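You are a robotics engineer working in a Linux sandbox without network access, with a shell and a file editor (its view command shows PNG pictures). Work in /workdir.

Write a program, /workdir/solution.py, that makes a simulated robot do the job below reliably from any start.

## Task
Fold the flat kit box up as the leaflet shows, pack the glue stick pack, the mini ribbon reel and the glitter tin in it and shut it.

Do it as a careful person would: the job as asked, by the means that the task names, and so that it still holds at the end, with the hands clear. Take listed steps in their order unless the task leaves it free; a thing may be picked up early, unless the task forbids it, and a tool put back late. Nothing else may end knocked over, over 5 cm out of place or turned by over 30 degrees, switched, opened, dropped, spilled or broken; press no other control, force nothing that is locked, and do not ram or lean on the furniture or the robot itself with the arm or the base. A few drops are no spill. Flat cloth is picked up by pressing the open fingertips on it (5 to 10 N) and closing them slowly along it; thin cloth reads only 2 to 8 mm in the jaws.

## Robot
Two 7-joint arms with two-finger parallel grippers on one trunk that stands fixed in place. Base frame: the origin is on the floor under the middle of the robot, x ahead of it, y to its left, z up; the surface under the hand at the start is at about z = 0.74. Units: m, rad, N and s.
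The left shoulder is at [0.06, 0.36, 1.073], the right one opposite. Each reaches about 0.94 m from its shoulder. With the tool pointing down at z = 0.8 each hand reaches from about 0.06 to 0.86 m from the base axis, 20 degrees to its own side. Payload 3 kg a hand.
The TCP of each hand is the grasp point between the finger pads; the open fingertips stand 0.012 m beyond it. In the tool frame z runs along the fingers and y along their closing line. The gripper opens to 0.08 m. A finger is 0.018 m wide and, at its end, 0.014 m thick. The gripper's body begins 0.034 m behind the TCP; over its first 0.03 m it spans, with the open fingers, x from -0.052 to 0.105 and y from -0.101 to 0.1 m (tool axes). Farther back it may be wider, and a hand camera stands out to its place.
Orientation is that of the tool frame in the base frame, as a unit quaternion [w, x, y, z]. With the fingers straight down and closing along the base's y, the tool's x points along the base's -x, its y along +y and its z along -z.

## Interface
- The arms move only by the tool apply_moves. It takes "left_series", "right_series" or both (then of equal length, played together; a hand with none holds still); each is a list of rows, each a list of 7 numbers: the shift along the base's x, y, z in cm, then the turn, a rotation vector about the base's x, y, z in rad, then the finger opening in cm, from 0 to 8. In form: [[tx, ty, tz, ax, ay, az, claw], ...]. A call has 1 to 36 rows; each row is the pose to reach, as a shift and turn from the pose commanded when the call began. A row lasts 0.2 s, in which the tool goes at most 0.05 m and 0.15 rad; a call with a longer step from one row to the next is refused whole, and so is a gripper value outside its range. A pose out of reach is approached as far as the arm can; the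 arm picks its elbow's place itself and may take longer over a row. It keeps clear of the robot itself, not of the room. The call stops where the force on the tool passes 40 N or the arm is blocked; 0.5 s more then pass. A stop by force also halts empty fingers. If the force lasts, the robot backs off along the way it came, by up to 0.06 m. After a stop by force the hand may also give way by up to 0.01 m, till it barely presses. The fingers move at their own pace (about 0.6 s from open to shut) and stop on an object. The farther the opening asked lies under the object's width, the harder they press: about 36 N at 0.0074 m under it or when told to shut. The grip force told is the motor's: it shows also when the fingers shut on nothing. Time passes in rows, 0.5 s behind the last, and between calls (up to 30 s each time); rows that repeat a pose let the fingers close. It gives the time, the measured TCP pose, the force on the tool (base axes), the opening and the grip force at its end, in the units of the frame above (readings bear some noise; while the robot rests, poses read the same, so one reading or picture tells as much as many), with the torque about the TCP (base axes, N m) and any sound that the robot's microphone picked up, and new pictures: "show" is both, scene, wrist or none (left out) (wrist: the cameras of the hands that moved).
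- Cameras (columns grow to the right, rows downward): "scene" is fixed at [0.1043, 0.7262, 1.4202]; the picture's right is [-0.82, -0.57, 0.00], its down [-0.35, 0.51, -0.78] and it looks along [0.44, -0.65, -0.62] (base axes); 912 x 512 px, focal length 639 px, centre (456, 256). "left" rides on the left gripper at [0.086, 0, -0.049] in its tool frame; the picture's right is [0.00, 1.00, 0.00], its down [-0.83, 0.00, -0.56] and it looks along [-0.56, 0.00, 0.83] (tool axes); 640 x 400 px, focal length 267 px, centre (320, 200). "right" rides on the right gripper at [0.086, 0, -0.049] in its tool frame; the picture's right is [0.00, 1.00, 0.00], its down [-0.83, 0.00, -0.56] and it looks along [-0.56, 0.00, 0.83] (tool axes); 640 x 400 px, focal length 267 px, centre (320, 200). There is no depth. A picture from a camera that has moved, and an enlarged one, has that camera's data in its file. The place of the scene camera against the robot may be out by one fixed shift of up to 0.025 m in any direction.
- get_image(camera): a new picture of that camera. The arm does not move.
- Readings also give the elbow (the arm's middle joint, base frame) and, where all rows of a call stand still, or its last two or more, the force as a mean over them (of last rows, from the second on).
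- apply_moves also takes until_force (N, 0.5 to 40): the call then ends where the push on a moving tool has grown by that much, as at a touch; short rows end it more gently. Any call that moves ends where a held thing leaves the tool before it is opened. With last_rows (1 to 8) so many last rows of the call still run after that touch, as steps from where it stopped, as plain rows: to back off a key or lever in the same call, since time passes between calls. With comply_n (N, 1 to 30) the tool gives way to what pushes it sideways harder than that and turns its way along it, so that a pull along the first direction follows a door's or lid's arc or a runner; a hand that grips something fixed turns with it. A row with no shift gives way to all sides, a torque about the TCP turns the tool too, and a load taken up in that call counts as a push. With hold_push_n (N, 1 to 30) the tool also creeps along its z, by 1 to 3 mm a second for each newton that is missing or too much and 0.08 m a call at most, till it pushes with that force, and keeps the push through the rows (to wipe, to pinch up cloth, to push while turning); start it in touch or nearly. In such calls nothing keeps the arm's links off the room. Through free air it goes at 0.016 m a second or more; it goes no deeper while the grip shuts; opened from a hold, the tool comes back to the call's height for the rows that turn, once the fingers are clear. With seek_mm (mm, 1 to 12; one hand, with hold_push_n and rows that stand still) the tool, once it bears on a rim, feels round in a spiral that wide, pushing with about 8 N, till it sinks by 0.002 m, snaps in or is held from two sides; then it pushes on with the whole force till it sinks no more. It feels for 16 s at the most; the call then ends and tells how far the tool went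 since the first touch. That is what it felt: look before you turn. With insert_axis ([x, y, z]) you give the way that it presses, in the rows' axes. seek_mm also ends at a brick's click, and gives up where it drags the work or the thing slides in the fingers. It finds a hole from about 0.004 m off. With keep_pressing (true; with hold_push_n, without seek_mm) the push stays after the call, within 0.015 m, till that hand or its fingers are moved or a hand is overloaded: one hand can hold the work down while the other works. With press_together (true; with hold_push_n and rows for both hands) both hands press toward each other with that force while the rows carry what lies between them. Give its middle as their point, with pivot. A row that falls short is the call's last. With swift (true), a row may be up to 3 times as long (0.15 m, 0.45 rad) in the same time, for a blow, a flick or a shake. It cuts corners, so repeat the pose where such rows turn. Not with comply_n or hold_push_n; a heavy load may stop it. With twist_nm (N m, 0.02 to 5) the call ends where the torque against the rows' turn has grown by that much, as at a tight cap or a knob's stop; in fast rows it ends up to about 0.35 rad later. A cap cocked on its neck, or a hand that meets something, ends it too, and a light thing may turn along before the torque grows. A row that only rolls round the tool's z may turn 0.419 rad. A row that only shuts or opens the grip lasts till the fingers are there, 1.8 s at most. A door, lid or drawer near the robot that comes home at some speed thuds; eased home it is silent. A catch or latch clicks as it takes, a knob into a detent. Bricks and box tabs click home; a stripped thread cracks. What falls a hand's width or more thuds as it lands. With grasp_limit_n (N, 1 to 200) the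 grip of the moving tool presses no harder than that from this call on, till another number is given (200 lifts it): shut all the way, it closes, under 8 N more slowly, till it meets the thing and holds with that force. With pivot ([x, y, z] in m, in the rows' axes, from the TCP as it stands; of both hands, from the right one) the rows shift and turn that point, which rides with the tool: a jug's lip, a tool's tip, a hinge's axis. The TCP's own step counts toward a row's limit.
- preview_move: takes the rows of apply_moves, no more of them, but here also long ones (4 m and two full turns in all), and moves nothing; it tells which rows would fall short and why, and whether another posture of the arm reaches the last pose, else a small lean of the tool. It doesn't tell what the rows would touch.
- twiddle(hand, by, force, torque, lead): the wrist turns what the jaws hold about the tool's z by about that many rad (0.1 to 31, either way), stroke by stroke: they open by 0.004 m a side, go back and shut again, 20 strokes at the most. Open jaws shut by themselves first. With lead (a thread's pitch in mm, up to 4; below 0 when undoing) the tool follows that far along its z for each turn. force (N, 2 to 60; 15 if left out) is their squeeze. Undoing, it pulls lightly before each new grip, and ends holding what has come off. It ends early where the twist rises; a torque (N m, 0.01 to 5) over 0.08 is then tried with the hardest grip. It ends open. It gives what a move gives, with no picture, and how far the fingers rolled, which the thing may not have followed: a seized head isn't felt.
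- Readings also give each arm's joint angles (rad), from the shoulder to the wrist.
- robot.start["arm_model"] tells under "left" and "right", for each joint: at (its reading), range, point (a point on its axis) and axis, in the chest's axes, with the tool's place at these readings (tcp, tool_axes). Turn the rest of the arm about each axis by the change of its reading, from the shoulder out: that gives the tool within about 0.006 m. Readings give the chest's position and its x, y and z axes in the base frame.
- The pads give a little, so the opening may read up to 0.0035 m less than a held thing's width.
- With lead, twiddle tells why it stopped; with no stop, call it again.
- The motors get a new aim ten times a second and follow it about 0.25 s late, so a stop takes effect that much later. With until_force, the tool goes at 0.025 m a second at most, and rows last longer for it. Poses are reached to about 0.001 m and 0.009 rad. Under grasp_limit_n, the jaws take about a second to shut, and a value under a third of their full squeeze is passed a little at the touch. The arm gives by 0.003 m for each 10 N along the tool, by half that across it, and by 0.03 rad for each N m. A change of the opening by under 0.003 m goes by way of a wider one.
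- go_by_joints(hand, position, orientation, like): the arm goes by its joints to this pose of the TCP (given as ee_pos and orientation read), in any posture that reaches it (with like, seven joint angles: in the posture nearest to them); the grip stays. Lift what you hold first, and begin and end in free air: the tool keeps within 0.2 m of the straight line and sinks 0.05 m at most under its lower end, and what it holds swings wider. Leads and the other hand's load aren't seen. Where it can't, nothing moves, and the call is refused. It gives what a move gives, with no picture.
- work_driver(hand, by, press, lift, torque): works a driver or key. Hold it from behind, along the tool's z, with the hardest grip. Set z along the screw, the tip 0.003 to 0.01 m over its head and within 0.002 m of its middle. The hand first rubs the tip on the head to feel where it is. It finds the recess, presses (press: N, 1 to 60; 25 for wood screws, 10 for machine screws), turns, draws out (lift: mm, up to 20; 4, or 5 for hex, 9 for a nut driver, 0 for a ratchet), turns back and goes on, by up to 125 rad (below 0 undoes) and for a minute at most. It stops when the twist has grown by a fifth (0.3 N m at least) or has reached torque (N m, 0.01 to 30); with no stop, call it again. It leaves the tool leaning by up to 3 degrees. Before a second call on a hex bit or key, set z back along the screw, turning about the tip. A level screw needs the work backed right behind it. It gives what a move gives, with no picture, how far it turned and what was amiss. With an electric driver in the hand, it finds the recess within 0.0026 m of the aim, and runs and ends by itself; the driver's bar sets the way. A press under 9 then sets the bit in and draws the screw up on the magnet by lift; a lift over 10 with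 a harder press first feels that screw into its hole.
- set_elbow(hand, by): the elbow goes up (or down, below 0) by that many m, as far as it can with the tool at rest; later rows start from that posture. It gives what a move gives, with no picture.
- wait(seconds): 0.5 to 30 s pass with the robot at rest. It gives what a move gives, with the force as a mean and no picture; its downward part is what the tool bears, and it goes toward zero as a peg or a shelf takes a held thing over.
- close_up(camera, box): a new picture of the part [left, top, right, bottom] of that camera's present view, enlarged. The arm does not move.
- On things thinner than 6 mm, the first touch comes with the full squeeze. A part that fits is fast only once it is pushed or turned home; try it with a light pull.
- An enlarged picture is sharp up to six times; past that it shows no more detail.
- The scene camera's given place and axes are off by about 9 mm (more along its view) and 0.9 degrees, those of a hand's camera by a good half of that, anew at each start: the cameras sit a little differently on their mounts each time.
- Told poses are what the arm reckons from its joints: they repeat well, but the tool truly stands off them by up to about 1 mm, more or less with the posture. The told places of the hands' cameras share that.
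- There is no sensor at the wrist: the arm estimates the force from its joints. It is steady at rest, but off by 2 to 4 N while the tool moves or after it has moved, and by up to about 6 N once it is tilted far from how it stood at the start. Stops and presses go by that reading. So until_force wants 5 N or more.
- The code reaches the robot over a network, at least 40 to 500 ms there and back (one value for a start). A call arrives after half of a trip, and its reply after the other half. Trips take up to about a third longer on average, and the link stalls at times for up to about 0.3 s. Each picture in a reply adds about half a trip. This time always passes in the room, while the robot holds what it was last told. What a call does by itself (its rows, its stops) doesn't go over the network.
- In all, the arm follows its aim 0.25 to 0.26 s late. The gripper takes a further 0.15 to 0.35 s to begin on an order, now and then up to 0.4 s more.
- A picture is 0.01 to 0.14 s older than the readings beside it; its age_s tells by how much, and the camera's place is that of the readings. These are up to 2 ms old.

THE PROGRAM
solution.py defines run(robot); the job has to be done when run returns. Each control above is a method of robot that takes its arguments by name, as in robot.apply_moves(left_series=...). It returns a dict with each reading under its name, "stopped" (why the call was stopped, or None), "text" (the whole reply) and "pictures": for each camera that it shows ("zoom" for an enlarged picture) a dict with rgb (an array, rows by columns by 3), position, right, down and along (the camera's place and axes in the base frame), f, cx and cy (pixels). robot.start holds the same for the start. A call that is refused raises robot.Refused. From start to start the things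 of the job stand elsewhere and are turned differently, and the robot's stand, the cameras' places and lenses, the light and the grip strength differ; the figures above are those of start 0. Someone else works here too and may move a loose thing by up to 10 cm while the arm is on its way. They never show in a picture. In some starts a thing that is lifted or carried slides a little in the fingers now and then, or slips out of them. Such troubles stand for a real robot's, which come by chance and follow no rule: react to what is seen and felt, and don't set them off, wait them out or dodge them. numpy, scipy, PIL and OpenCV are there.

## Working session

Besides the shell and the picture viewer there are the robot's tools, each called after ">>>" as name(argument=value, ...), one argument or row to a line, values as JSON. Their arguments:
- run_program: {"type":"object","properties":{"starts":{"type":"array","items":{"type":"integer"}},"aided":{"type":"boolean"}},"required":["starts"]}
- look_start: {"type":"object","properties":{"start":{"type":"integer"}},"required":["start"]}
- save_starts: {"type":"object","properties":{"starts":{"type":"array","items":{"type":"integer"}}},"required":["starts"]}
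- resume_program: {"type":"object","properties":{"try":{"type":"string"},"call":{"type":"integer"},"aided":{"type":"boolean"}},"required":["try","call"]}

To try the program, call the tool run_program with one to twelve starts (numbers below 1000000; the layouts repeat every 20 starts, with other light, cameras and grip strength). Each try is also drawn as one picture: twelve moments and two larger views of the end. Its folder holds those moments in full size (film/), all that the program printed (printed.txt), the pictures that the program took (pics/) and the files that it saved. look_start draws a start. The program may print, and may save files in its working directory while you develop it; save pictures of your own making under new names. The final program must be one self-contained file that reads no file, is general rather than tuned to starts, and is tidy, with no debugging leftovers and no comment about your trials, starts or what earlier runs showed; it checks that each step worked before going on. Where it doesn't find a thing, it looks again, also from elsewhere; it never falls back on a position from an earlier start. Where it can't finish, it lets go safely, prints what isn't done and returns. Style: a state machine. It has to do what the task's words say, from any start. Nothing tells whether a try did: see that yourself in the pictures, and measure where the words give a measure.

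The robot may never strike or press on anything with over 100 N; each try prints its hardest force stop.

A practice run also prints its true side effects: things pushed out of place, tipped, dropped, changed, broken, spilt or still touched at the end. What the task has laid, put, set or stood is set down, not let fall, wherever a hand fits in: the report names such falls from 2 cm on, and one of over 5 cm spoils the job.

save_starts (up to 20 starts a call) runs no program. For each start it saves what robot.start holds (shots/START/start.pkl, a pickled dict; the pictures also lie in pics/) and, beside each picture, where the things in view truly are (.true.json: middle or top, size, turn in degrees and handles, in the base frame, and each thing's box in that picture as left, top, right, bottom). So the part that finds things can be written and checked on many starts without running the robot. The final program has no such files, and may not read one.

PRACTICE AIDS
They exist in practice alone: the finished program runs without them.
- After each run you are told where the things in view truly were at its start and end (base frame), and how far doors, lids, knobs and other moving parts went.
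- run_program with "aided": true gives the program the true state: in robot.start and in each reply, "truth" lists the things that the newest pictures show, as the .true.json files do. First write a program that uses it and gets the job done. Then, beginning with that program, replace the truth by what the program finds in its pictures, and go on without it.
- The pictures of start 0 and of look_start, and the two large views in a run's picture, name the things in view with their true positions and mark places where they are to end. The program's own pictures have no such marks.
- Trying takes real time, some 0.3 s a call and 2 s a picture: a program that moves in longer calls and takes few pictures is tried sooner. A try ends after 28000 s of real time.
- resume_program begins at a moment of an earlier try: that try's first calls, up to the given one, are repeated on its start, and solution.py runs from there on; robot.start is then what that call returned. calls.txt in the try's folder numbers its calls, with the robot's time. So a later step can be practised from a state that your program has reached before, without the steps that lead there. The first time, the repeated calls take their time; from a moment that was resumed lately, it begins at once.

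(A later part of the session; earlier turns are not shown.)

```bash
cd /workdir; grep -E "stop|heard|palm" runs/094_start43/log.txt | grep -v slip; prog/mk -
```

```text
    247 heard: click, click
  palm
```

>>> run_program(
  starts=[61,62,65,67,70,71,73,74,75,77,78,79],
  aided=true,
)

```text
start 61: the program ran to its end; ended at 856 s after 451 calls; force stops 1, the hardest at 40 N; side effects: none; picture: runs/095_start61/film.png
truly, at the start (base frame, m): flat kit box middle [0.463, 0.198, 0.741], turned -1.0 degrees; glue stick pack middle [0.617, -0.156, 0.752], turned 163.0 degrees; flat kit box inside top [0.463, 0.2, 0.743], turned -1.0 degrees; mini ribbon reel middle [0.581, -0.303, 0.753], turned 174.0 degrees; glitter tin middle [0.567, -0.217, 0.753], turned 149.0 degrees; order tray middle [0.59, -0.226, 0.746], turned 159.0 degrees; flat kit box front wall middle [0.461, 0.094, 0.741], turned to -0.0 degrees (shut 90.0, open 0.0); flat kit box right front ear middle [0.57, 0.091, 0.741], turned to -0.0 degrees (shut 90.0, open 0.0); flat kit box right side middle [0.572, 0.197, 0.741], turned to 0.0 degrees (shut 90.0, open 0.0); flat kit box wall top middle [0.461, 0.068, 0.741], turned to -0.0 degrees (shut 90.0, open 0.0); flat kit box inner wall middle [0.461, 0.043, 0.741], turned to -0.0 degrees (shut 90.0, open 0.0); purple t-shirt middle [0.832, -0.255, 0.776], its own corners (two of the hem, then the upper outer ends) [[0.832, -0.175, 0.742], [0.843, -0.248, 0.742], [0.74, -0.302, 0.741], [0.915, -0.2, 0.741]], the middle of its top edge [0.819, -0.337, 0.745], 19% lying open; flat kit box back wall middle [0.464, 0.303, 0.741], turned to -0.0 degrees (shut 90.0, open 0.0); flat kit box right back ear middle [0.572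, 0.301, 0.741], turned to 0.0 degrees (shut 90.0, open 0.0); flat kit box left front ear middle [0.352, 0.093, 0.741], turned to -0.0 degrees (shut 90.0, open 0.0); flat kit box left side middle [0.353, 0.2, 0.741], turned to 0.0 degrees (shut 90.0, open 0.0)
truly, at the end (base frame, m): flat kit box middle [0.446, 0.258, 0.741], turned 0.0 degrees; flat kit box wall top middle [0.445, 0.18, 0.787], turned to 89.0 degrees (shut 90.0, open 0.0); flat kit box front wall middle [0.445, 0.176, 0.764], turned to 89.4 degrees (shut 90.0, open 0.0); flat kit box lid flap middle [0.445, 0.188, 0.768], turned to 85.1 degrees (shut 90.0, open 0.0); flat kit box inner wall middle [0.445, 0.183, 0.764], turned to 91.6 degrees (shut 90.0, open 0.0); flat kit box lid middle [0.446, 0.265, 0.786], turned to 92.9 degrees (shut 90.0, open 0.0); flat kit box right lid wing middle [0.528, 0.262, 0.769], turned to 88.8 degrees (shut 90.0, open 0.0); flat kit box left lid wing middle [0.363, 0.263, 0.769], turned to 87.5 degrees (shut 90.0, open 0.0); flat kit box left side middle [0.359, 0.259, 0.764], turned to 89.2 degrees (shut 90.0, open 0.0); flat kit box right side middle [0.533, 0.258, 0.764], turned to 89.2 degrees (shut 90.0, open 0.0); flat kit box back wall middle [0.446, 0.341, 0.764], turned to 87.2 degrees (shut 90.0, open 0.0); box leaflet middle [0.797, 0.219, 0.873], turned -96.0 degrees; order tray middle [0.59, -0.226, 0.746], turned 159.0 degrees
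truly, parts that move: flat kit box front wall turns from 90 (shut) to 0 (open) degrees: -0 at the start, -0.1 to 91.7 on the way, 89.4 at the end; flat kit box right front ear turns from 90 (shut) to 0 (open) degrees: -0 at the start, -17.5 to 164.9 on the way, 89.6 at the end; flat kit box right side turns from 90 (shut) to 0 (open) degrees: 0 at the start, 0 to 143.1 on the way, 89.2 at the end; flat kit box wall top turns from 90 (shut) to 0 (open) degrees: -0 at the start, -0 to 89 on the way, 89 at the end; flat kit box inner wall turns from 90 (shut) to 0 (open) degrees: -0 at the start, -0 to 117.6 on the way, 91.6 at the end; flat kit box back wall turns from 90 (shut) to 0 (open) degrees: -0 at the start, -1.6 to 90.6 on the way, 87.2 at the end; flat kit box right back ear turns from 90 (shut) to 0 (open) degrees: 0 at the start, -17.5 to 168.8 on the way, 89.4 at the end; flat kit box left front ear turns from 90 (shut) to 0 (open) degrees: -0 at the start, -20.2 to 166 on the way, 89.6 at the end

start 62: the program ran to its end; ended at 796 s after 401 calls; force stops 1, the hardest at 40 N; side effects: none; picture: runs/095_start62/film.png
truly, at the start (base frame, m): flat kit box middle [0.544, 0.27, 0.741], turned 16.0 degrees; glue stick pack middle [0.5, -0.079, 0.752], turned -89.0 degrees; flat kit box inside top [0.543, 0.272, 0.743], turned 16.0 degrees; mini ribbon reel middle [0.651, -0.066, 0.753], turned -78.0 degrees; glitter tin middle [0.574, -0.107, 0.753], turned -103.0 degrees; order tray middle [0.575, -0.082, 0.746], turned -93.0 degrees; flat kit box back wall middle [0.514, 0.37, 0.741], turned to -0.0 degrees (shut 90.0, open 0.0); flat kit box left back ear middle [0.41, 0.339, 0.741], turned to 0.0 degrees (shut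 90.0, open 0.0); flat kit box lid middle [0.486, 0.465, 0.741], turned to 0.0 degrees (shut 90.0, open 0.0); flat kit box left lid wing middle [0.39, 0.44, 0.741], turned to 0.0 degrees (shut 90.0, open 0.0); flat kit box left side middle [0.439, 0.239, 0.741], turned to 0.0 degrees (shut 90.0, open 0.0); flat kit box right back ear middle [0.619, 0.4, 0.741], turned to 0.0 degrees (shut 90.0, open 0.0); flat kit box right lid wing middle [0.58, 0.496, 0.741], turned to 0.0 degrees (shut 90.0, open 0.0); flat kit box right side middle [0.648, 0.301, 0.741], turned to 0.0 degrees (shut 90.0, open 0.0); flat kit box lid flap middle [0.459, 0.556, 0.741], turned to 0.0 degrees (shut 90.0, open 0.0); flat kit box front wall middle [0.573, 0.17, 0.741], turned to -0.0 degrees (shut 90.0, open 0.0)
truly, at the end (base frame, m): flat kit box middle [0.447, 0.257, 0.741], turned 0.0 degrees; flat kit box wall top middle [0.447, 0.178, 0.787], turned to 88.0 degrees (shut 90.0, open 0.0); flat kit box front wall middle [0.447, 0.175, 0.764], turned to 89.4 degrees (shut 90.0, open 0.0); flat kit box lid flap middle [0.447, 0.186, 0.768], turned to 85.2 degrees (shut 90.0, open 0.0); flat kit box inner wall middle [0.447, 0.182, 0.765], turned to 92.5 degrees (shut 90.0, open 0.0); flat kit box lid middle [0.447, 0.264, 0.786], turned to 92.8 degrees (shut 90.0, open 0.0); flat kit box right lid wing middle [0.529, 0.261, 0.769], turned to 89.0 degrees (shut 90.0, open 0.0); flat kit box left lid wing middle [0.364, 0.261, 0.769], turned to 88.7 degrees (shut 90.0, open 0.0); flat kit box right side middle [0.533, 0.257, 0.764], turned to 89.1 degrees (shut 90.0, open 0.0); flat kit box left side middle [0.36, 0.257, 0.764], turned to 89.1 degrees (shut 90.0, open 0.0); flat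 kit box back wall middle [0.447, 0.34, 0.764], turned to 87.2 degrees (shut 90.0, open 0.0); order tray middle [0.575, -0.082, 0.746], turned -93.0 degrees; box leaflet middle [0.815, 0.271, 0.873], turned -89.0 degrees
truly, parts that move: flat kit box back wall turns from 90 (shut) to 0 (open) degrees: -0 at the start, -1.6 to 90.6 on the way, 87.2 at the end; flat kit box left back ear turns from 90 (shut) to 0 (open) degrees: 0 at the start, -22.2 to 168.3 on the way, 89.4 at the end; flat kit box lid turns from 90 (shut) to 0 (open) degrees: 0 at the start, -0.3 to 92.9 on the way, 92.8 at the end; flat kit box left lid wing turns from 90 (shut) to 0 (open) degrees: 0 at the start, 0 to 172 on the way, 88.7 at the end; flat kit box left side turns from 90 (shut) to 0 (open) degrees: 0 at the start, 0 to 145 on the way, 89.1 at the end; flat kit box right back ear turns from 90 (shut) to 0 (open) degrees: 0 at the start, -16.4 to 167.3 on the way, 89.4 at the end; flat kit box right lid wing turns from 90 (shut) to 0 (open) degrees: 0 at the start, 0 to 172 on the way, 89 at the end; flat kit box right side turns from 90 (shut) to 0 (open) degrees: 0 at the start, 0 to 142.6 on the way, 89.1 at the end

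start 65: the program ran to its end; ended at 826 s after 403 calls; force stops 1, the hardest at 40 N; side effects: none; picture: runs/095_start65/film.png
truly, at the start (base frame, m): flat kit box middle [0.431, 0.222, 0.741], turned 6.0 degrees; glue stick pack middle [0.388, -0.273, 0.752], turned -26.0 degrees; flat kit box inside top [0.431, 0.224, 0.743], turned 6.0 degrees; mini ribbon reel middle [0.445, -0.133, 0.753], turned -15.0 degrees; glitter tin middle [0.447, -0.22, 0.753], turned -40.0 degrees; box leaflet middle [0.738, 0.194, 0.873], turned -100.0 degrees; flat kit box right side middle [0.539, 0.234, 0.741], turned to 0.0 degrees (shut 90.0, open 0.0); flat kit box right front ear middle [0.55, 0.127, 0.741], turned to -0.0 degrees (shut 90.0, open 0.0); flat kit box right back ear middle [0.529, 0.337, 0.741], turned to 0.0 degrees (shut 90.0, open 0.0); purple t-shirt middle [0.782, -0.255, 0.776], its own corners (two of the hem, then the upper outer ends) [[0.783, -0.175, 0.742], [0.793, -0.247, 0.742], [0.69, -0.302, 0.741], [0.865, -0.2, 0.741]], the middle of its top edge [0.769, -0.337, 0.745], 19% lying open; order tray middle [0.425, -0.208, 0.746], turned -30.0 degrees; flat kit box front wall middle [0.441, 0.119, 0.741], turned to -0.0 degrees (shut 90.0, open 0.0); flat kit box wall top middle [0.444, 0.093, 0.741], turned to -0.0 degrees (shut 90.0, open 0.0); flat kit box back wall middle [0.42, 0.326, 0.741], turned to -0.0 degrees (shut 90.0, open 0.0); flat kit box inner wall middle [0.446, 0.068, 0.741], turned to -0.0 degrees (shut 90.0, open 0.0); flat kit box right lid wing middle [0.509, 0.438, 0.741], turned to 0.0 degrees (shut 90.0, open 0.0)
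truly, at the end (base frame, m): flat kit box middle [0.446, 0.255, 0.741], turned 0.0 degrees; flat kit box wall top middle [0.445, 0.176, 0.787], turned to 88.3 degrees (shut 90.0, open 0.0); flat kit box front wall middle [0.445, 0.173, 0.764], turned to 89.4 degrees (shut 90.0, open 0.0); flat kit box lid flap middle [0.445, 0.184, 0.768], turned to 85.2 degrees (shut 90.0, open 0.0); flat kit box inner wall middle [0.445, 0.18, 0.765], turned to 92.2 degrees (shut 90.0, open 0.0); flat kit box lid middle [0.446, 0.262, 0.786], turned to 92.8 degrees (shut 90.0, open 0.0); flat kit box right lid wing middle [0.528, 0.259, 0.769], turned to 89.2 degrees (shut 90.0, open 0.0); flat kit box left lid wing middle [0.363, 0.259, 0.769], turned to 88.4 degrees (shut 90.0, open 0.0); flat kit box right side middle [0.533, 0.255, 0.764], turned to 89.2 degrees (shut 90.0, open 0.0); flat kit box left side middle [0.359, 0.255, 0.764], turned to 89.2 degrees (shut 90.0, open 0.0); flat kit box back wall middle [0.446, 0.338, 0.764], turned to 87.2 degrees (shut 90.0, open 0.0); box leaflet middle [0.738, 0.194, 0.873], turned -100.0 degrees; order tray middle [0.425, -0.208, 0.746], turned -30.0 degrees; orange t-shirt middle [0.778, 0.575, 0.776], its own corners (two of the hem, then the upper outer ends) [[0.777, 0.496, 0.742], [0.767, 0.568, 0.742], [0.87, 0.623, 0.741], [0.695, 0.52, 0.741]], the middle of its top edge [0.791, 0.658, 0.745], 20% lying open
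truly, parts that move: flat kit box right side turns from 90 (shut) to 0 (open) degrees: 0 at the start, 0 to 143.3 on the way, 89.2 at the end; flat kit box right front ear turns from 90 (shut) to 0 (open) degrees: -0 at the start, -18 to 167.9 on the way, 89.6 at the end; flat kit box right back ear turns from 90 (shut) to 0 (open) degrees: 0 at the start, -17.9 to 167.1 on the way, 89.3 at the end; flat kit box front wall turns from 90 (shut) to 0 (open) degrees: -0 at the start, -0.2 to 90.7 on the way, 89.4 at the end; flat kit box wall top turns from 90 (shut) to 0 (open) degrees: -0 at the start, -0 to 88.9 on the way, 88.3 at the end; flat kit box back wall turns from 90 (shut) to 0 (open) degrees: -0 at the start, -1.6 to 90.6 on the way, 87.2 at the end; flat kit box inner wall turns from 90 (shut) to 0 (open) degrees: -0 at the start, -0 to 111 on the way, 92.2 at the end; flat kit box right lid wing turns from 90 (shut) to 0 (open) degrees: 0 at the start, 0 to 172 on the way, 89.2 at the end

start 67: the program ran to its end; ended at 842 s after 402 calls; force stops 1, the hardest at 40 N; side effects: none; picture: runs/095_start67/film.png
truly, at the start (base frame, m): flat kit box middle [0.587, 0.119, 0.741], turned 1.0 degrees; glue stick pack middle [0.469, -0.152, 0.752], turned -166.0 degrees; flat kit box inside top [0.587, 0.121, 0.743], turned 1.0 degrees; mini ribbon reel middle [0.516, -0.296, 0.753], turned -155.0 degrees; glitter tin middle [0.458, -0.23, 0.753], turned -180.0 degrees; order tray middle [0.482, -0.226, 0.746], turned -170.0 degrees; box leaflet middle [0.867, 0.165, 0.873], turned -76.0 degrees; flat kit box right side middle [0.696, 0.121, 0.741], turned to 0.0 degrees (shut 90.0, open 0.0); flat kit box right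 back ear middle [0.694, 0.225, 0.741], turned to 0.0 degrees (shut 90.0, open 0.0); flat kit box right front ear middle [0.698, 0.014, 0.741], turned to -0.0 degrees (shut 90.0, open 0.0); flat kit box back wall middle [0.585, 0.223, 0.741], turned to -0.0 degrees (shut 90.0, open 0.0); flat kit box front wall middle [0.589, 0.015, 0.741], turned to -0.0 degrees (shut 90.0, open 0.0); flat kit box wall top middle [0.59, -0.011, 0.741], turned to -0.0 degrees (shut 90.0, open 0.0); flat kit box inner wall middle [0.59, -0.037, 0.741], turned to -0.0 degrees (shut 90.0, open 0.0); flat kit box left side middle [0.478, 0.117, 0.741], turned to 0.0 degrees (shut 90.0, open 0.0); flat kit box right lid wing middle [0.682, 0.327, 0.741], turned to 0.0 degrees (shut 90.0, open 0.0)
truly, at the end (base frame, m): flat kit box middle [0.452, 0.252, 0.741], turned 0.0 degrees; flat kit box wall top middle [0.452, 0.174, 0.787], turned to 89.4 degrees (shut 90.0, open 0.0); flat kit box front wall middle [0.452, 0.171, 0.764], turned to 89.4 degrees (shut 90.0, open 0.0); flat kit box lid flap middle [0.452, 0.182, 0.768], turned to 85.0 degrees (shut 90.0, open 0.0); flat kit box inner wall middle [0.452, 0.177, 0.764], turned to 91.2 degrees (shut 90.0, open 0.0); flat kit box lid middle [0.452, 0.26, 0.786], turned to 93.0 degrees (shut 90.0, open 0.0); flat kit box right lid wing middle [0.534, 0.257, 0.769], turned to 89.7 degrees (shut 90.0, open 0.0); flat kit box left lid wing middle [0.37, 0.257, 0.769], turned to 89.0 degrees (shut 90.0, open 0.0); flat kit box right side middle [0.539, 0.252, 0.764], turned to 89.2 degrees (shut 90.0, open 0.0); flat kit box left side middle [0.365, 0.252, 0.764], turned to 89.2 degrees (shut 90.0, open 0.0); flat kit box back wall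 middle [0.452, 0.335, 0.764], turned to 87.2 degrees (shut 90.0, open 0.0); flat kit box left back ear middle [0.391, 0.331, 0.764], turned to 89.3 degrees (shut 90.0, open 0.0); order tray middle [0.482, -0.226, 0.746], turned -170.0 degrees; box leaflet middle [0.867, 0.165, 0.873], turned -76.0 degrees
truly, parts that move: flat kit box right side turns from 90 (shut) to 0 (open) degrees: 0 at the start, 0 to 143 on the way, 89.2 at the end; flat kit box right back ear turns from 90 (shut) to 0 (open) degrees: 0 at the start, -17.3 to 166.6 on the way, 89.4 at the end; flat kit box right front ear turns from 90 (shut) to 0 (open) degrees: -0 at the start, -17.3 to 168.5 on the way, 89.6 at the end; flat kit box back wall turns from 90 (shut) to 0 (open) degrees: -0 at the start, -1.6 to 90.6 on the way, 87.2 at the end; flat kit box front wall turns from 90 (shut) to 0 (open) degrees: -0 at the start, -0.2 to 91.5 on the way, 89.4 at the end; flat kit box wall top turns from 90 (shut) to 0 (open) degrees: -0 at the start, -0 to 89.4 on the way, 89.4 at the end; flat kit box inner wall turns from 90 (shut) to 0 (open) degrees: -0 at the start, -0 to 110 on the way, 91.2 at the end; flat kit box left side turns from 90 (shut) to 0 (open) degrees: 0 at the start, 0 to 145.5 on the way, 89.2 at the end

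start 70: the program ran to its end; ended at 735 s after 375 calls; force stops 0; side effects: none; picture: runs/095_start70/film.png
truly, at the start (base frame, m): flat kit box middle [0.451, 0.236, 0.741], turned 16.0 degrees; glue stick pack middle [0.589, -0.079, 0.752], turned 83.0 degrees; flat kit box inside top [0.451, 0.238, 0.743], turned 16.0 degrees; mini ribbon reel middle [0.438, -0.071, 0.753], turned 94.0 degrees; glitter tin middle [0.52, -0.041, 0.753], turned 69.0 degrees; order tray middle [0.516, -0.065, 0.746], turned 79.0 degrees; flat kit box right back ear middle [0.527, 0.366, 0.741], turned to 0.0 degrees (shut 90.0, open 0.0); box leaflet middle [0.786, 0.278, 0.873], turned -89.0 degrees; flat kit box right side middle [0.556, 0.267, 0.741], turned to 0.0 degrees (shut 90.0, open 0.0); flat kit box right lid wing middle [0.489, 0.462, 0.741], turned to 0.0 degrees (shut 90.0, open 0.0); flat kit box back wall middle [0.422, 0.337, 0.741], turned to -0.0 degrees (shut 90.0, open 0.0); purple t-shirt middle [0.782, -0.155, 0.776], its own corners (two of the hem, then the upper outer ends) [[0.782, -0.075, 0.742], [0.793, -0.147, 0.742], [0.69, -0.202, 0.741], [0.865, -0.1, 0.741]], the middle of its top edge [0.769, -0.237, 0.745], 19% lying open; flat kit box inner wall middle [0.495, 0.087, 0.741], turned to -0.0 degrees (shut 90.0, open 0.0); flat kit box right front ear middle [0.586, 0.164, 0.741], turned to -0.0 degrees (shut 90.0, open 0.0); flat kit box lid middle [0.394, 0.432, 0.741], turned to 0.0 degrees (shut 90.0, open 0.0); flat kit box wall top middle [0.487, 0.111, 0.741], turned to -0.0 degrees (shut 90.0, open 0.0)
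truly, at the end (base frame, m): flat kit box wall top middle [0.447, 0.176, 0.787], turned to 88.7 degrees (shut 90.0, open 0.0); flat kit box front wall middle [0.447, 0.172, 0.764], turned to 89.4 degrees (shut 90.0, open 0.0); flat kit box lid flap middle [0.447, 0.184, 0.768], turned to 85.1 degrees (shut 90.0, open 0.0); flat kit box inner wall middle [0.447, 0.179, 0.764], turned to 91.8 degrees (shut 90.0, open 0.0); flat kit box lid middle [0.447, 0.261, 0.786], turned to 92.9 degrees (shut 90.0, open 0.0); flat kit box right lid wing middle [0.53, 0.258, 0.769], turned to 88.8 degrees (shut 90.0, open 0.0); flat kit box right side middle [0.534, 0.254, 0.764], turned to 89.2 degrees (shut 90.0, open 0.0); flat kit box left lid wing middle [0.365, 0.259, 0.769], turned to 88.3 degrees (shut 90.0, open 0.0); flat kit box left side middle [0.36, 0.254, 0.764], turned to 89.2 degrees (shut 90.0, open 0.0); order tray middle [0.516, -0.065, 0.746], turned 79.0 degrees; flat kit box back wall middle [0.447, 0.337, 0.764], turned to 87.2 degrees (shut 90.0, open 0.0); box leaflet middle [0.786, 0.278, 0.873], turned -89.0 degrees; orange t-shirt middle [0.778, 0.675, 0.776], its own corners (two of the hem, then the upper outer ends) [[0.777, 0.596, 0.742], [0.767, 0.668, 0.742], [0.87, 0.723, 0.741], [0.695, 0.62, 0.741]], the middle of its top edge [0.791, 0.758, 0.745], 20% lying open; purple t-shirt middle [0.782, -0.155, 0.776], its own corners (two of the hem, then the upper outer ends) [[0.782, -0.075, 0.742], [0.793, -0.147, 0.742], [0.69, -0.202, 0.741], [0.865, -0.1, 0.741]], the middle of its top edge [0.769, -0.237, 0.745], 19% lying open
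truly, parts that move: flat kit box right back ear turns from 90 (shut) to 0 (open) degrees: 0 at the start, -16.7 to 166.9 on the way, 89.4 at the end; flat kit box right side turns from 90 (shut) to 0 (open) degrees: 0 at the start, 0 to 142.8 on the way, 89.2 at the end; flat kit box right lid wing turns from 90 (shut) to 0 (open) degrees: 0 at the start, 0 to 172 on the way, 88.8 at the end; flat kit box back wall turns from 90 (shut) to 0 (open) degrees: -0 at the start, -1.6 to 90.6 on the way, 87.2 at the end; flat kit box inner wall turns from 90 (shut) to 0 (open) degrees: -0 at the start, -0 to 108.8 on the way, 91.8 at the end; flat kit box right front ear turns from 90 (shut) to 0 (open) degrees: -0 at the start, -16.7 to 165.7 on the way, 89.6 at the end; flat kit box lid turns from 90 (shut) to 0 (open) degrees: 0 at the start, -1.5 to 93 on the way, 92.9 at the end; flat kit box wall top turns from 90 (shut) to 0 (open) degrees: -0 at the start, -0 to 88.7 on the way, 88.7 at the end

start 71: the program ran to its end; ended at 864 s after 407 calls; force stops 0; side effects: none; picture: runs/095_start71/film.png
truly, at the start (base frame, m): flat kit box middle [0.486, 0.048, 0.741], turned 24.0 degrees; glue stick pack middle [0.5, -0.204, 0.752], turned 175.0 degrees; flat kit box inside top [0.485, 0.049, 0.743], turned 24.0 degrees; mini ribbon reel middle [0.496, -0.355, 0.753], turned -174.0 degrees; glitter tin middle [0.463, -0.274, 0.753], turned 161.0 degrees; box leaflet middle [0.766, 0.022, 0.873], turned -98.0 degrees; order tray middle [0.488, -0.278, 0.746], turned 171.0 degrees; flat kit box right side middle [0.585, 0.093, 0.741], turned to 0.0 degrees (shut 90.0, open 0.0); flat kit box right back ear middle [0.542, 0.187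, 0.741], turned to 0.0 degrees (shut 90.0, open 0.0); flat kit box right front ear middle [0.629, -0.005, 0.741], turned to -0.0 degrees (shut 90.0, open 0.0); flat kit box right lid wing middle [0.491, 0.276, 0.741], turned to 0.0 degrees (shut 90.0, open 0.0); flat kit box back wall middle [0.443, 0.143, 0.741], turned to -0.0 degrees (shut 90.0, open 0.0); purple t-shirt middle [0.782, -0.305, 0.776], its own corners (two of the hem, then the upper outer ends) [[0.783, -0.225, 0.742], [0.793, -0.297, 0.742], [0.69, -0.352, 0.741], [0.865, -0.25, 0.741]], the middle of its top edge [0.769, -0.387, 0.745], 19% lying open; flat kit box front wall middle [0.529, -0.047, 0.741], turned to -0.0 degrees (shut 90.0, open 0.0); flat kit box wall top middle [0.54, -0.071, 0.741], turned to -0.0 degrees (shut 90.0, open 0.0); flat kit box lid middle [0.402, 0.233, 0.741], turned to 0.0 degrees (shut 90.0, open 0.0)
truly, at the end (base frame, m): flat kit box middle [0.443, 0.258, 0.741], turned 0.0 degrees; flat kit box wall top middle [0.443, 0.18, 0.787], turned to 89.1 degrees (shut 90.0, open 0.0); flat kit box front wall middle [0.443, 0.177, 0.764], turned to 89.4 degrees (shut 90.0, open 0.0); flat kit box lid flap middle [0.443, 0.188, 0.768], turned to 85.1 degrees (shut 90.0, open 0.0); flat kit box inner wall middle [0.443, 0.183, 0.764], turned to 91.5 degrees (shut 90.0, open 0.0); flat kit box lid middle [0.443, 0.266, 0.786], turned to 92.9 degrees (shut 90.0, open 0.0); flat kit box right lid wing middle [0.526, 0.262, 0.769], turned to 88.9 degrees (shut 90.0, open 0.0); flat kit box right side middle [0.53, 0.258, 0.764], turned to 89.2 degrees (shut 90.0, open 0.0); flat kit box left lid wing middle [0.361, 0.263, 0.769], turned to 89.2 degrees (shut 90.0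, open 0.0); flat kit box left side middle [0.357, 0.259, 0.764], turned to 89.2 degrees (shut 90.0, open 0.0); flat kit box back wall middle [0.444, 0.341, 0.764], turned to 87.2 degrees (shut 90.0, open 0.0); flat kit box left back ear middle [0.383, 0.337, 0.764], turned to 89.3 degrees (shut 90.0, open 0.0); box leaflet middle [0.766, 0.022, 0.873], turned -98.0 degrees; orange t-shirt middle [0.778, 0.525, 0.776], its own corners (two of the hem, then the upper outer ends) [[0.777, 0.446, 0.742], [0.767, 0.518, 0.742], [0.87, 0.573, 0.741], [0.695, 0.47, 0.741]], the middle of its top edge [0.791, 0.608, 0.745], 20% lying open; order tray middle [0.488, -0.278, 0.746], turned 171.0 degrees
truly, parts that move: flat kit box right side turns from 90 (shut) to 0 (open) degrees: 0 at the start, 0 to 142.3 on the way, 89.2 at the end; flat kit box right back ear turns from 90 (shut) to 0 (open) degrees: 0 at the start, -15.1 to 169.4 on the way, 89.4 at the end; flat kit box right front ear turns from 90 (shut) to 0 (open) degrees: -0 at the start, -15.1 to 165.9 on the way, 89.6 at the end; flat kit box right lid wing turns from 90 (shut) to 0 (open) degrees: 0 at the start, 0 to 172 on the way, 88.9 at the end; flat kit box back wall turns from 90 (shut) to 0 (open) degrees: -0 at the start, -1.6 to 90.6 on the way, 87.2 at the end; flat kit box front wall turns from 90 (shut) to 0 (open) degrees: -0 at the start, -0 to 90.7 on the way, 89.4 at the end; flat kit box wall top turns from 90 (shut) to 0 (open) degrees: -0 at the start, -0 to 89.1 on the way, 89.1 at the end; flat kit box lid turns from 90 (shut) to 0 (open) degrees: 0 at the start, -1.2 to 93 on the way, 92.9 at the end

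start 73: the program ran to its end; ended at 873 s after 402 calls; force stops 0; side effects: none; picture: runs/095_start73/film.png
truly, at the start (base frame, m): flat kit box middle [0.499, 0.187, 0.741], turned -36.0 degrees; glue stick pack middle [0.663, -0.064, 0.752], turned -178.0 degrees; flat kit box inside top [0.5, 0.188, 0.743], turned -36.0 degrees; mini ribbon reel middle [0.678, -0.214, 0.753], turned -167.0 degrees; glitter tin middle [0.635, -0.138, 0.753], turned 168.0 degrees; flat kit box left side middle [0.41, 0.25, 0.741], turned to 0.0 degrees (shut 90.0, open 0.0); flat kit box front wall middle [0.438, 0.102, 0.741], turned to -0.0 degrees (shut 90.0, open 0.0); order tray middle [0.66, -0.139, 0.746], turned 178.0 degrees; flat kit box back wall middle [0.56, 0.271, 0.741], turned to -0.0 degrees (shut 90.0, open 0.0); flat kit box wall top middle [0.423, 0.081, 0.741], turned to -0.0 degrees (shut 90.0, open 0.0); flat kit box left front ear middle [0.348, 0.163, 0.741], turned to -0.0 degrees (shut 90.0, open 0.0); flat kit box left back ear middle [0.471, 0.334, 0.741], turned to 0.0 degrees (shut 90.0, open 0.0); flat kit box right side middle [0.588, 0.123, 0.741], turned to 0.0 degrees (shut 90.0, open 0.0); flat kit box inner wall middle [0.409, 0.06, 0.741], turned to -0.0 degrees (shut 90.0, open 0.0); flat kit box right front ear middle [0.526, 0.036, 0.741], turned to -0.0 degrees (shut 90.0, open 0.0); flat kit box right back ear middle [0.648, 0.207, 0.741], turned to 0.0 degrees (shut 90.0, open 0.0)
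truly, at the end (base frame, m): flat kit box wall top middle [0.453, 0.172, 0.787], turned to 89.0 degrees (shut 90.0, open 0.0); flat kit box front wall middle [0.453, 0.169, 0.764], turned to 89.4 degrees (shut 90.0, open 0.0); flat kit box lid flap middle [0.453, 0.18, 0.768], turned to 85.2 degrees (shut 90.0, open 0.0); flat kit box inner wall middle [0.453, 0.175, 0.764], turned to 91.4 degrees (shut 90.0, open 0.0); flat kit box lid middle [0.453, 0.258, 0.786], turned to 92.9 degrees (shut 90.0, open 0.0); flat kit box left lid wing middle [0.371, 0.255, 0.769], turned to 89.5 degrees (shut 90.0, open 0.0); flat kit box right lid wing middle [0.535, 0.255, 0.769], turned to 90.0 degrees (shut 90.0, open 0.0); flat kit box left side middle [0.367, 0.251, 0.764], turned to 89.2 degrees (shut 90.0, open 0.0); flat kit box right side middle [0.54, 0.25, 0.764], turned to 89.2 degrees (shut 90.0, open 0.0); flat kit box back wall middle [0.454, 0.333, 0.764], turned to 87.2 degrees (shut 90.0, open 0.0); flat kit box left back ear middle [0.392, 0.329, 0.764], turned to 89.3 degrees (shut 90.0, open 0.0); order tray middle [0.66, -0.139, 0.746], turned 178.0 degrees
truly, parts that move: flat kit box left side turns from 90 (shut) to 0 (open) degrees: 0 at the start, 0 to 143.1 on the way, 89.2 at the end; flat kit box front wall turns from 90 (shut) to 0 (open) degrees: -0 at the start, -0.2 to 90.7 on the way, 89.4 at the end; flat kit box back wall turns from 90 (shut) to 0 (open) degrees: -0 at the start, -1.7 to 90.6 on the way, 87.2 at the end; flat kit box wall top turns from 90 (shut) to 0 (open) degrees: -0 at the start, -0 to 96.2 on the way, 89 at the end; flat kit box left front ear turns from 90 (shut) to 0 (open) degrees: -0 at the start, -17.4 to 162.2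 on the way, 89.6 at the end; flat kit box left back ear turns from 90 (shut) to 0 (open) degrees: 0 at the start, -17.4 to 167.7 on the way, 89.3 at the end; flat kit box right side turns from 90 (shut) to 0 (open) degrees: 0 at the start, 0 to 142.5 on the way, 89.2 at the end; flat kit box inner wall turns from 90 (shut) to 0 (open) degrees: -0 at the start, -0 to 109 on the way, 91.4 at the end

start 74: the program ran to its end; ended at 792 s after 386 calls; force stops 0; side effects: none; picture: runs/095_start74/film.png
truly, at the start (base frame, m): flat kit box middle [0.627, 0.156, 0.741], turned 0.0 degrees; glue stick pack middle [0.674, -0.179, 0.752], turned 70.0 degrees; flat kit box inside top [0.627, 0.158, 0.743], turned 0.0 degrees; mini ribbon reel middle [0.529, -0.135, 0.753], turned 81.0 degrees; glitter tin middle [0.616, -0.125, 0.753], turned 56.0 degrees; flat kit box left side middle [0.517, 0.155, 0.741], turned to 0.0 degrees (shut 90.0, open 0.0); flat kit box left back ear middle [0.517, 0.259, 0.741], turned to 0.0 degrees (shut 90.0, open 0.0); flat kit box left front ear middle [0.518, 0.049, 0.741], turned to -0.0 degrees (shut 90.0, open 0.0); flat kit box back wall middle [0.626, 0.26, 0.741], turned to -0.0 degrees (shut 90.0, open 0.0); order tray middle [0.605, -0.148, 0.746], turned 66.0 degrees; flat kit box left lid wing middle [0.526, 0.362, 0.741], turned to 0.0 degrees (shut 90.0, open 0.0); flat kit box front wall middle [0.627, 0.052, 0.741], turned to -0.0 degrees (shut 90.0, open 0.0); flat kit box wall top middle [0.627, 0.026, 0.741], turned to -0.0 degrees (shut 90.0, open 0.0); flat kit box lid middle [0.625, 0.359, 0.741], turned to 0.0 degrees (shut 90.0, open 0.0); flat kit box inner wall middle [0.627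, 0.0, 0.741], turned to -0.0 degrees (shut 90.0, open 0.0); flat kit box right side middle [0.736, 0.157, 0.741], turned to 0.0 degrees (shut 90.0, open 0.0)
truly, at the end (base frame, m): flat kit box wall top middle [0.5, 0.123, 0.787], turned to 88.1 degrees (shut 90.0, open 0.0); flat kit box front wall middle [0.5, 0.119, 0.764], turned to 89.4 degrees (shut 90.0, open 0.0); flat kit box lid flap middle [0.5, 0.13, 0.768], turned to 85.1 degrees (shut 90.0, open 0.0); flat kit box inner wall middle [0.5, 0.126, 0.765], turned to 92.4 degrees (shut 90.0, open 0.0); flat kit box lid middle [0.5, 0.208, 0.786], turned to 92.9 degrees (shut 90.0, open 0.0); flat kit box right lid wing middle [0.582, 0.205, 0.769], turned to 88.6 degrees (shut 90.0, open 0.0); flat kit box left lid wing middle [0.417, 0.206, 0.769], turned to 88.3 degrees (shut 90.0, open 0.0); flat kit box right side middle [0.587, 0.201, 0.764], turned to 89.2 degrees (shut 90.0, open 0.0); flat kit box left side middle [0.413, 0.201, 0.764], turned to 89.2 degrees (shut 90.0, open 0.0); flat kit box back wall middle [0.5, 0.284, 0.764], turned to 87.2 degrees (shut 90.0, open 0.0); order tray middle [0.605, -0.148, 0.746], turned 66.0 degrees; box leaflet middle [0.946, 0.097, 0.873], turned -88.0 degrees
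truly, parts that move: flat kit box left side turns from 90 (shut) to 0 (open) degrees: 0 at the start, 0 to 145.8 on the way, 89.2 at the end; flat kit box left back ear turns from 90 (shut) to 0 (open) degrees: 0 at the start, -24.4 to 166.7 on the way, 89.3 at the end; flat kit box left front ear turns from 90 (shut) to 0 (open) degrees: -0 at the start, -24.4 to 165.7 on the way, 89.6 at the end; flat kit box back wall turns from 90 (shut) to 0 (open) degrees: -0 at the start, -1.6 to 90.6 on the way, 87.2 at the end; flat kit box left lid wing turns from 90 (shut) to 0 (open) degrees: 0 at the start, 0 to 172 on the way, 88.3 at the end; flat kit box front wall turns from 90 (shut) to 0 (open) degrees: -0 at the start, -0.2 to 91.5 on the way, 89.4 at the end; flat kit box wall top turns from 90 (shut) to 0 (open) degrees: -0 at the start, -0 to 88.1 on the way, 88.1 at the end; flat kit box lid turns from 90 (shut) to 0 (open) degrees: 0 at the start, -1.2 to 92.9 on the way, 92.9 at the end

start 75: the program ran to its end; ended at 801 s after 424 calls; force stops 2, the hardest at 40 N; side effects: none; picture: runs/095_start75/film.png
truly, at the start (base frame, m): flat kit box middle [0.462, 0.21, 0.741], turned -3.0 degrees; glue stick pack middle [0.524, -0.074, 0.752], turned 123.0 degrees; flat kit box inside top [0.462, 0.212, 0.743], turned -3.0 degrees; mini ribbon reel middle [0.403, -0.165, 0.753], turned 134.0 degrees; glitter tin middle [0.446, -0.089, 0.753], turned 109.0 degrees; flat kit box right back ear middle [0.576, 0.308, 0.741], turned to 0.0 degrees (shut 90.0, open 0.0); flat kit box right lid wing middle [0.572, 0.411, 0.741], turned to 0.0 degrees (shut 90.0, open 0.0); flat kit box back wall middle [0.467, 0.314, 0.741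], turned to -0.0 degrees (shut 90.0, open 0.0); flat kit box lid middle [0.472, 0.413, 0.741], turned to 0.0 degrees (shut 90.0, open 0.0); flat kit box right side middle [0.571, 0.204, 0.741], turned to 0.0 degrees (shut 90.0, open 0.0); box leaflet middle [0.77, 0.236, 0.873], turned -81.0 degrees; flat kit box lid flap middle [0.477, 0.507, 0.741], turned to 0.0 degrees (shut 90.0, open 0.0); flat kit box left back ear middle [0.358, 0.319, 0.741], turned to 0.0 degrees (shut 90.0, open 0.0); flat kit box left lid wing middle [0.373, 0.421, 0.741], turned to 0.0 degrees (shut 90.0, open 0.0); purple t-shirt middle [0.832, -0.255, 0.776], its own corners (two of the hem, then the upper outer ends) [[0.832, -0.175, 0.742], [0.843, -0.248, 0.742], [0.74, -0.302, 0.741], [0.915, -0.2, 0.741]], the middle of its top edge [0.819, -0.337, 0.745], 19% lying open; order tray middle [0.459, -0.111, 0.746], turned 119.0 degrees
truly, at the end (base frame, m): flat kit box middle [0.447, 0.256, 0.741], turned 0.0 degrees; flat kit box wall top middle [0.447, 0.177, 0.787], turned to 88.7 degrees (shut 90.0, open 0.0); flat kit box front wall middle [0.447, 0.174, 0.764], turned to 89.4 degrees (shut 90.0, open 0.0); flat kit box lid flap middle [0.447, 0.185, 0.768], turned to 85.2 degrees (shut 90.0, open 0.0); flat kit box inner wall middle [0.447, 0.18, 0.764], turned to 91.8 degrees (shut 90.0, open 0.0); flat kit box lid middle [0.447, 0.263, 0.786], turned to 92.9 degrees (shut 90.0, open 0.0); flat kit box right lid wing middle [0.53, 0.26, 0.769], turned to 88.2 degrees (shut 90.0, open 0.0); flat kit box left lid wing middle [0.365, 0.26, 0.769], turned to 88.1 degrees (shut 90.0, open 0.0); flat kit box right side middle [0.534, 0.256, 0.764], turned to 89.2 degrees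 (shut 90.0, open 0.0); flat kit box left side middle [0.36, 0.255, 0.764], turned to 89.2 degrees (shut 90.0, open 0.0); order tray middle [0.459, -0.111, 0.746], turned 119.0 degrees; flat kit box back wall middle [0.447, 0.338, 0.764], turned to 87.2 degrees (shut 90.0, open 0.0); box leaflet middle [0.77, 0.236, 0.873], turned -81.0 degrees
truly, parts that move: flat kit box right back ear turns from 90 (shut) to 0 (open) degrees: 0 at the start, -16.6 to 168.8 on the way, 89.4 at the end; flat kit box right lid wing turns from 90 (shut) to 0 (open) degrees: 0 at the start, 0 to 172 on the way, 88.2 at the end; flat kit box back wall turns from 90 (shut) to 0 (open) degrees: -0 at the start, -1.7 to 90.6 on the way, 87.2 at the end; flat kit box lid turns from 90 (shut) to 0 (open) degrees: 0 at the start, -1.9 to 92.9 on the way, 92.9 at the end; flat kit box right side turns from 90 (shut) to 0 (open) degrees: 0 at the start, 0 to 142.7 on the way, 89.2 at the end; flat kit box lid flap turns from 90 (shut) to 0 (open) degrees: 0 at the start, 0 to 103.5 on the way, 85.2 at the end; flat kit box left back ear turns from 90 (shut) to 0 (open) degrees: 0 at the start, -20.2 to 163.6 on the way, 89.3 at the end; flat kit box left lid wing turns from 90 (shut) to 0 (open) degrees: 0 at the start, 0 to 172 on the way, 88.1 at the end

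start 77: the program ran to its end; ended at 831 s after 389 calls; force stops 0; side effects: none; picture: runs/095_start77/film.png
truly, at the start (base frame, m): flat kit box middle [0.489, 0.244, 0.741], turned 15.0 degrees; glue stick pack middle [0.585, -0.14, 0.752], turned 93.0 degrees; flat kit box inside top [0.489, 0.246, 0.743], turned 15.0 degrees; mini ribbon reel middle [0.435, -0.158, 0.753], turned 104.0 degrees; glitter tin middle [0.51, -0.114, 0.753], turned 79.0 degrees; flat kit box front wall middle [0.517, 0.143, 0.741], turned to -0.0 degrees (shut 90.0, open 0.0); flat kit box wall top middle [0.523, 0.118, 0.741], turned to -0.0 degrees (shut 90.0, open 0.0); flat kit box right front ear middle [0.623, 0.169, 0.741], turned to -0.0 degrees (shut 90.0, open 0.0); flat kit box inner wall middle [0.53, 0.094, 0.741], turned to -0.0 degrees (shut 90.0, open 0.0); flat kit box right side middle [0.595, 0.273, 0.741], turned to 0.0 degrees (shut 90.0, open 0.0); flat kit box left front ear middle [0.412, 0.112, 0.741], turned to -0.0 degrees (shut 90.0, open 0.0); flat kit box left side middle [0.384, 0.215, 0.741], turned to 0.0 degrees (shut 90.0, open 0.0); flat kit box back wall middle [0.462, 0.345, 0.741], turned to -0.0 degrees (shut 90.0, open 0.0); flat kit box right back ear middle [0.567, 0.373, 0.741], turned to 0.0 degrees (shut 90.0, open 0.0); box leaflet middle [0.814, 0.191, 0.873], turned -99.0 degrees; flat kit box left back ear middle [0.357, 0.316, 0.741], turned to 0.0 degrees (shut 90.0, open 0.0)
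truly, at the end (base frame, m): flat kit box wall top middle [0.45, 0.173, 0.787], turned to 88.4 degrees (shut 90.0, open 0.0); flat kit box front wall middle [0.45, 0.17, 0.764], turned to 89.4 degrees (shut 90.0, open 0.0); flat kit box lid flap middle [0.45, 0.181, 0.768], turned to 85.1 degrees (shut 90.0, open 0.0); flat kit box inner wall middle [0.45, 0.176, 0.765], turned to 92.1 degrees (shut 90.0, open 0.0); flat kit box lid middle [0.451, 0.259, 0.786], turned to 92.9 degrees (shut 90.0, open 0.0); flat kit box left lid wing middle [0.368, 0.257, 0.769], turned to 89.3 degrees (shut 90.0, open 0.0); flat kit box right lid wing middle [0.533, 0.255, 0.769], turned to 89.3 degrees (shut 90.0, open 0.0); flat kit box left side middle [0.364, 0.252, 0.764], turned to 89.2 degrees (shut 90.0, open 0.0); flat kit box right side middle [0.537, 0.251, 0.764], turned to 89.2 degrees (shut 90.0, open 0.0); flat kit box back wall middle [0.451, 0.334, 0.764], turned to 87.2 degrees (shut 90.0, open 0.0); order tray middle [0.51, -0.139, 0.746], turned 89.0 degrees; box leaflet middle [0.814, 0.191, 0.873], turned -99.0 degrees
truly, parts that move: flat kit box front wall turns from 90 (shut) to 0 (open) degrees: -0 at the start, -0.1 to 91.4 on the way, 89.4 at the end; flat kit box wall top turns from 90 (shut) to 0 (open) degrees: -0 at the start, -0 to 88.4 on the way, 88.4 at the end; flat kit box right front ear turns from 90 (shut) to 0 (open) degrees: -0 at the start, -18.4 to 167.4 on the way, 89.6 at the end; flat kit box inner wall turns from 90 (shut) to 0 (open) degrees: -0 at the start, -0 to 122.4 on the way, 92.1 at the end; flat kit box right side turns from 90 (shut) to 0 (open) degrees: 0 at the start, 0 to 143.5 on the way, 89.2 at the end; flat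 kit box left front ear turns from 90 (shut) to 0 (open) degrees: -0 at the start, -21.8 to 165.8 on the way, 89.6 at the end; flat kit box left side turns from 90 (shut) to 0 (open) degrees: 0 at the start, 0 to 144.9 on the way, 89.2 at the end; flat kit box back wall turns from 90 (shut) to 0 (open) degrees: -0 at the start, -1.6 to 90.5 on the way, 87.2 at the end

start 78: the program ran to its end; ended at 781 s after 382 calls; force stops 0; side effects: none; picture: runs/095_start78/film.png
truly, at the start (base frame, m): flat kit box middle [0.531, 0.182, 0.741], turned 21.0 degrees; glue stick pack middle [0.385, -0.116, 0.752], turned -98.0 degrees; flat kit box inside top [0.53, 0.184, 0.743], turned 21.0 degrees; mini ribbon reel middle [0.535, -0.129, 0.753], turned -87.0 degrees; glitter tin middle [0.453, -0.157, 0.753], turned -112.0 degrees; flat kit box back wall middle [0.494, 0.28, 0.741], turned to -0.0 degrees (shut 90.0, open 0.0); flat kit box right back ear middle [0.596, 0.318, 0.741], turned to 0.0 degrees (shut 90.0, open 0.0); flat kit box right side middle [0.633, 0.221, 0.741], turned to 0.0 degrees (shut 90.0, open 0.0); flat kit box left back ear middle [0.392, 0.241, 0.741], turned to 0.0 degrees (shut 90.0, open 0.0); flat kit box lid middle [0.459, 0.372, 0.741], turned to 0.0 degrees (shut 90.0, open 0.0); flat kit box left side middle [0.429, 0.144, 0.741], turned to 0.0 degrees (shut 90.0, open 0.0); flat kit box right lid wing middle [0.551, 0.41, 0.741], turned to 0.0 degrees (shut 90.0, open 0.0); flat kit box front wall middle [0.568, 0.085, 0.741], turned to -0.0 degrees (shut 90.0, open 0.0); flat kit box left lid wing middle [0.365, 0.34, 0.741], turned to 0.0 degrees (shut 90.0, open 0.0); flat kit box right front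 ear middle [0.671, 0.121, 0.741], turned to -0.0 degrees (shut 90.0, open 0.0); flat kit box wall top middle [0.577, 0.06, 0.741], turned to -0.0 degrees (shut 90.0, open 0.0)
truly, at the end (base frame, m): flat kit box middle [0.447, 0.26, 0.741], turned -1.0 degrees; flat kit box wall top middle [0.446, 0.181, 0.787], turned to 89.2 degrees (shut 90.0, open 0.0); flat kit box front wall middle [0.446, 0.178, 0.764], turned to 89.4 degrees (shut 90.0, open 0.0); flat kit box lid flap middle [0.446, 0.189, 0.768], turned to 85.0 degrees (shut 90.0, open 0.0); flat kit box inner wall middle [0.446, 0.185, 0.764], turned to 91.4 degrees (shut 90.0, open 0.0); flat kit box lid middle [0.447, 0.267, 0.786], turned to 93.0 degrees (shut 90.0, open 0.0); flat kit box right lid wing middle [0.53, 0.263, 0.769], turned to 88.9 degrees (shut 90.0, open 0.0); flat kit box left lid wing middle [0.365, 0.265, 0.769], turned to 88.3 degrees (shut 90.0, open 0.0); flat kit box right side middle [0.534, 0.259, 0.764], turned to 89.2 degrees (shut 90.0, open 0.0); flat kit box left side middle [0.36, 0.261, 0.764], turned to 89.2 degrees (shut 90.0, open 0.0); flat kit box back wall middle [0.448, 0.343, 0.764], turned to 87.2 degrees (shut 90.0, open 0.0); order tray middle [0.458, -0.133, 0.746], turned -102.0 degrees; box leaflet middle [0.861, 0.197, 0.873], turned -100.0 degrees
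truly, parts that move: flat kit box back wall turns from 90 (shut) to 0 (open) degrees: -0 at the start, -1.6 to 90.6 on the way, 87.2 at the end; flat kit box right back ear turns from 90 (shut) to 0 (open) degrees: 0 at the start, -14.9 to 167.3 on the way, 89.4 at the end; flat kit box right side turns from 90 (shut) to 0 (open) degrees: 0 at the start, 0 to 142.2 on the way, 89.2 at the end; flat kit box left back ear turns from 90 (shut) to 0 (open) degrees: 0 at the start, -26.1 to 166 on the way, 89.4 at the end; flat kit box lid turns from 90 (shut) to 0 (open) degrees: 0 at the start, -0.9 to 93 on the way, 93 at the end; flat kit box left side turns from 90 (shut) to 0 (open) degrees: 0 at the start, 0 to 146.5 on the way, 89.2 at the end; flat kit box right lid wing turns from 90 (shut) to 0 (open) degrees: 0 at the start, 0 to 172 on the way, 88.9 at the end; flat kit box front wall turns from 90 (shut) to 0 (open) degrees: -0 at the start, -0 to 91.3 on the way, 89.4 at the end

start 79: the program ran to its end; ended at 749 s after 384 calls; force stops 0; side effects: none; picture: runs/095_start79/film.png
truly, at the start (base frame, m): flat kit box middle [0.423, 0.216, 0.741], turned -9.0 degrees; glue stick pack middle [0.457, -0.189, 0.752], turned 43.0 degrees; flat kit box inside top [0.424, 0.218, 0.743], turned -9.0 degrees; mini ribbon reel middle [0.346, -0.086, 0.753], turned 54.0 degrees; glitter tin middle [0.428, -0.115, 0.753], turned 29.0 degrees; flat kit box right side middle [0.531, 0.2, 0.741], turned to 0.0 degrees (shut 90.0, open 0.0); flat kit box right back ear middle [0.547, 0.302, 0.741], turned to 0.0 degrees (shut 90.0, open 0.0); flat kit box back wall middle [0.439, 0.319, 0.741], turned to -0.0 degrees (shut 90.0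, open 0.0); box leaflet middle [0.734, 0.27, 0.873], turned -91.0 degrees; flat kit box right front ear middle [0.514, 0.094, 0.741], turned to -0.0 degrees (shut 90.0, open 0.0); flat kit box front wall middle [0.407, 0.113, 0.741], turned to -0.0 degrees (shut 90.0, open 0.0); flat kit box right lid wing middle [0.553, 0.405, 0.741], turned to 0.0 degrees (shut 90.0, open 0.0); flat kit box wall top middle [0.403, 0.088, 0.741], turned to -0.0 degrees (shut 90.0, open 0.0); flat kit box lid middle [0.455, 0.417, 0.741], turned to 0.0 degrees (shut 90.0, open 0.0); flat kit box left side middle [0.315, 0.233, 0.741], turned to 0.0 degrees (shut 90.0, open 0.0); purple t-shirt middle [0.782, -0.155, 0.776], its own corners (two of the hem, then the upper outer ends) [[0.782, -0.075, 0.742], [0.793, -0.148, 0.742], [0.69, -0.202, 0.741], [0.865, -0.1, 0.741]], the middle of its top edge [0.769, -0.237, 0.745], 19% lying open
truly, at the end (base frame, m): flat kit box middle [0.444, 0.257, 0.741], turned 0.0 degrees; flat kit box wall top middle [0.444, 0.178, 0.787], turned to 87.9 degrees (shut 90.0, open 0.0); flat kit box front wall middle [0.444, 0.175, 0.764], turned to 89.4 degrees (shut 90.0, open 0.0); flat kit box lid flap middle [0.444, 0.186, 0.768], turned to 85.2 degrees (shut 90.0, open 0.0); flat kit box inner wall middle [0.444, 0.182, 0.765], turned to 92.6 degrees (shut 90.0, open 0.0); flat kit box lid middle [0.444, 0.264, 0.786], turned to 92.8 degrees (shut 90.0, open 0.0); flat kit box right lid wing middle [0.527, 0.261, 0.769], turned to 88.8 degrees (shut 90.0, open 0.0); flat kit box left lid wing middle [0.362, 0.261, 0.769], turned to 88.4 degrees (shut 90.0, open 0.0); flat kit box right side middle [0.531, 0.257, 0.764], turned to 89.1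 degrees (shut 90.0, open 0.0); flat kit box left side middle [0.357, 0.257, 0.764], turned to 89.1 degrees (shut 90.0, open 0.0); flat kit box back wall middle [0.444, 0.34, 0.764], turned to 87.2 degrees (shut 90.0, open 0.0); order tray middle [0.409, -0.131, 0.746], turned 39.0 degrees; box leaflet middle [0.734, 0.27, 0.873], turned -91.0 degrees; orange t-shirt middle [0.778, 0.675, 0.776], its own corners (two of the hem, then the upper outer ends) [[0.778, 0.595, 0.742], [0.767, 0.668, 0.742], [0.87, 0.722, 0.741], [0.695, 0.62, 0.741]], the middle of its top edge [0.791, 0.757, 0.745], 20% lying open; purple t-shirt middle [0.782, -0.155, 0.776], its own corners (two of the hem, then the upper outer ends) [[0.782, -0.075, 0.742], [0.793, -0.148, 0.742], [0.69, -0.202, 0.741], [0.865, -0.1, 0.741]], the middle of its top edge [0.769, -0.237, 0.745], 19% lying open
truly, parts that move: flat kit box right side turns from 90 (shut) to 0 (open) degrees: 0 at the start, 0 to 142.9 on the way, 89.1 at the end; flat kit box right back ear turns from 90 (shut) to 0 (open) degrees: 0 at the start, -17.1 to 165.9 on the way, 89.4 at the end; flat kit box back wall turns from 90 (shut) to 0 (open) degrees: -0 at the start, -1.6 to 90.6 on the way, 87.2 at the end; flat kit box right front ear turns from 90 (shut) to 0 (open) degrees: -0 at the start, -17.1 to 166.5 on the way, 89.6 at the end; flat kit box front wall turns from 90 (shut) to 0 (open) degrees: -0 at the start, -0.1 to 90.7 on the way, 89.4 at the end; flat kit box right lid wing turns from 90 (shut) to 0 (open) degrees: 0 at the start, 0 to 172 on the way, 88.8 at the end; flat kit box wall top turns from 90 (shut) to 0 (open) degrees: -0 at the start, -0 to 87.9 on the way, 87.9 at the end; flat kit box lid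 turns from 90 (shut) to 0 (open) degrees: 0 at the start, -0.9 to 92.9 on the way, 92.8 at the end
```

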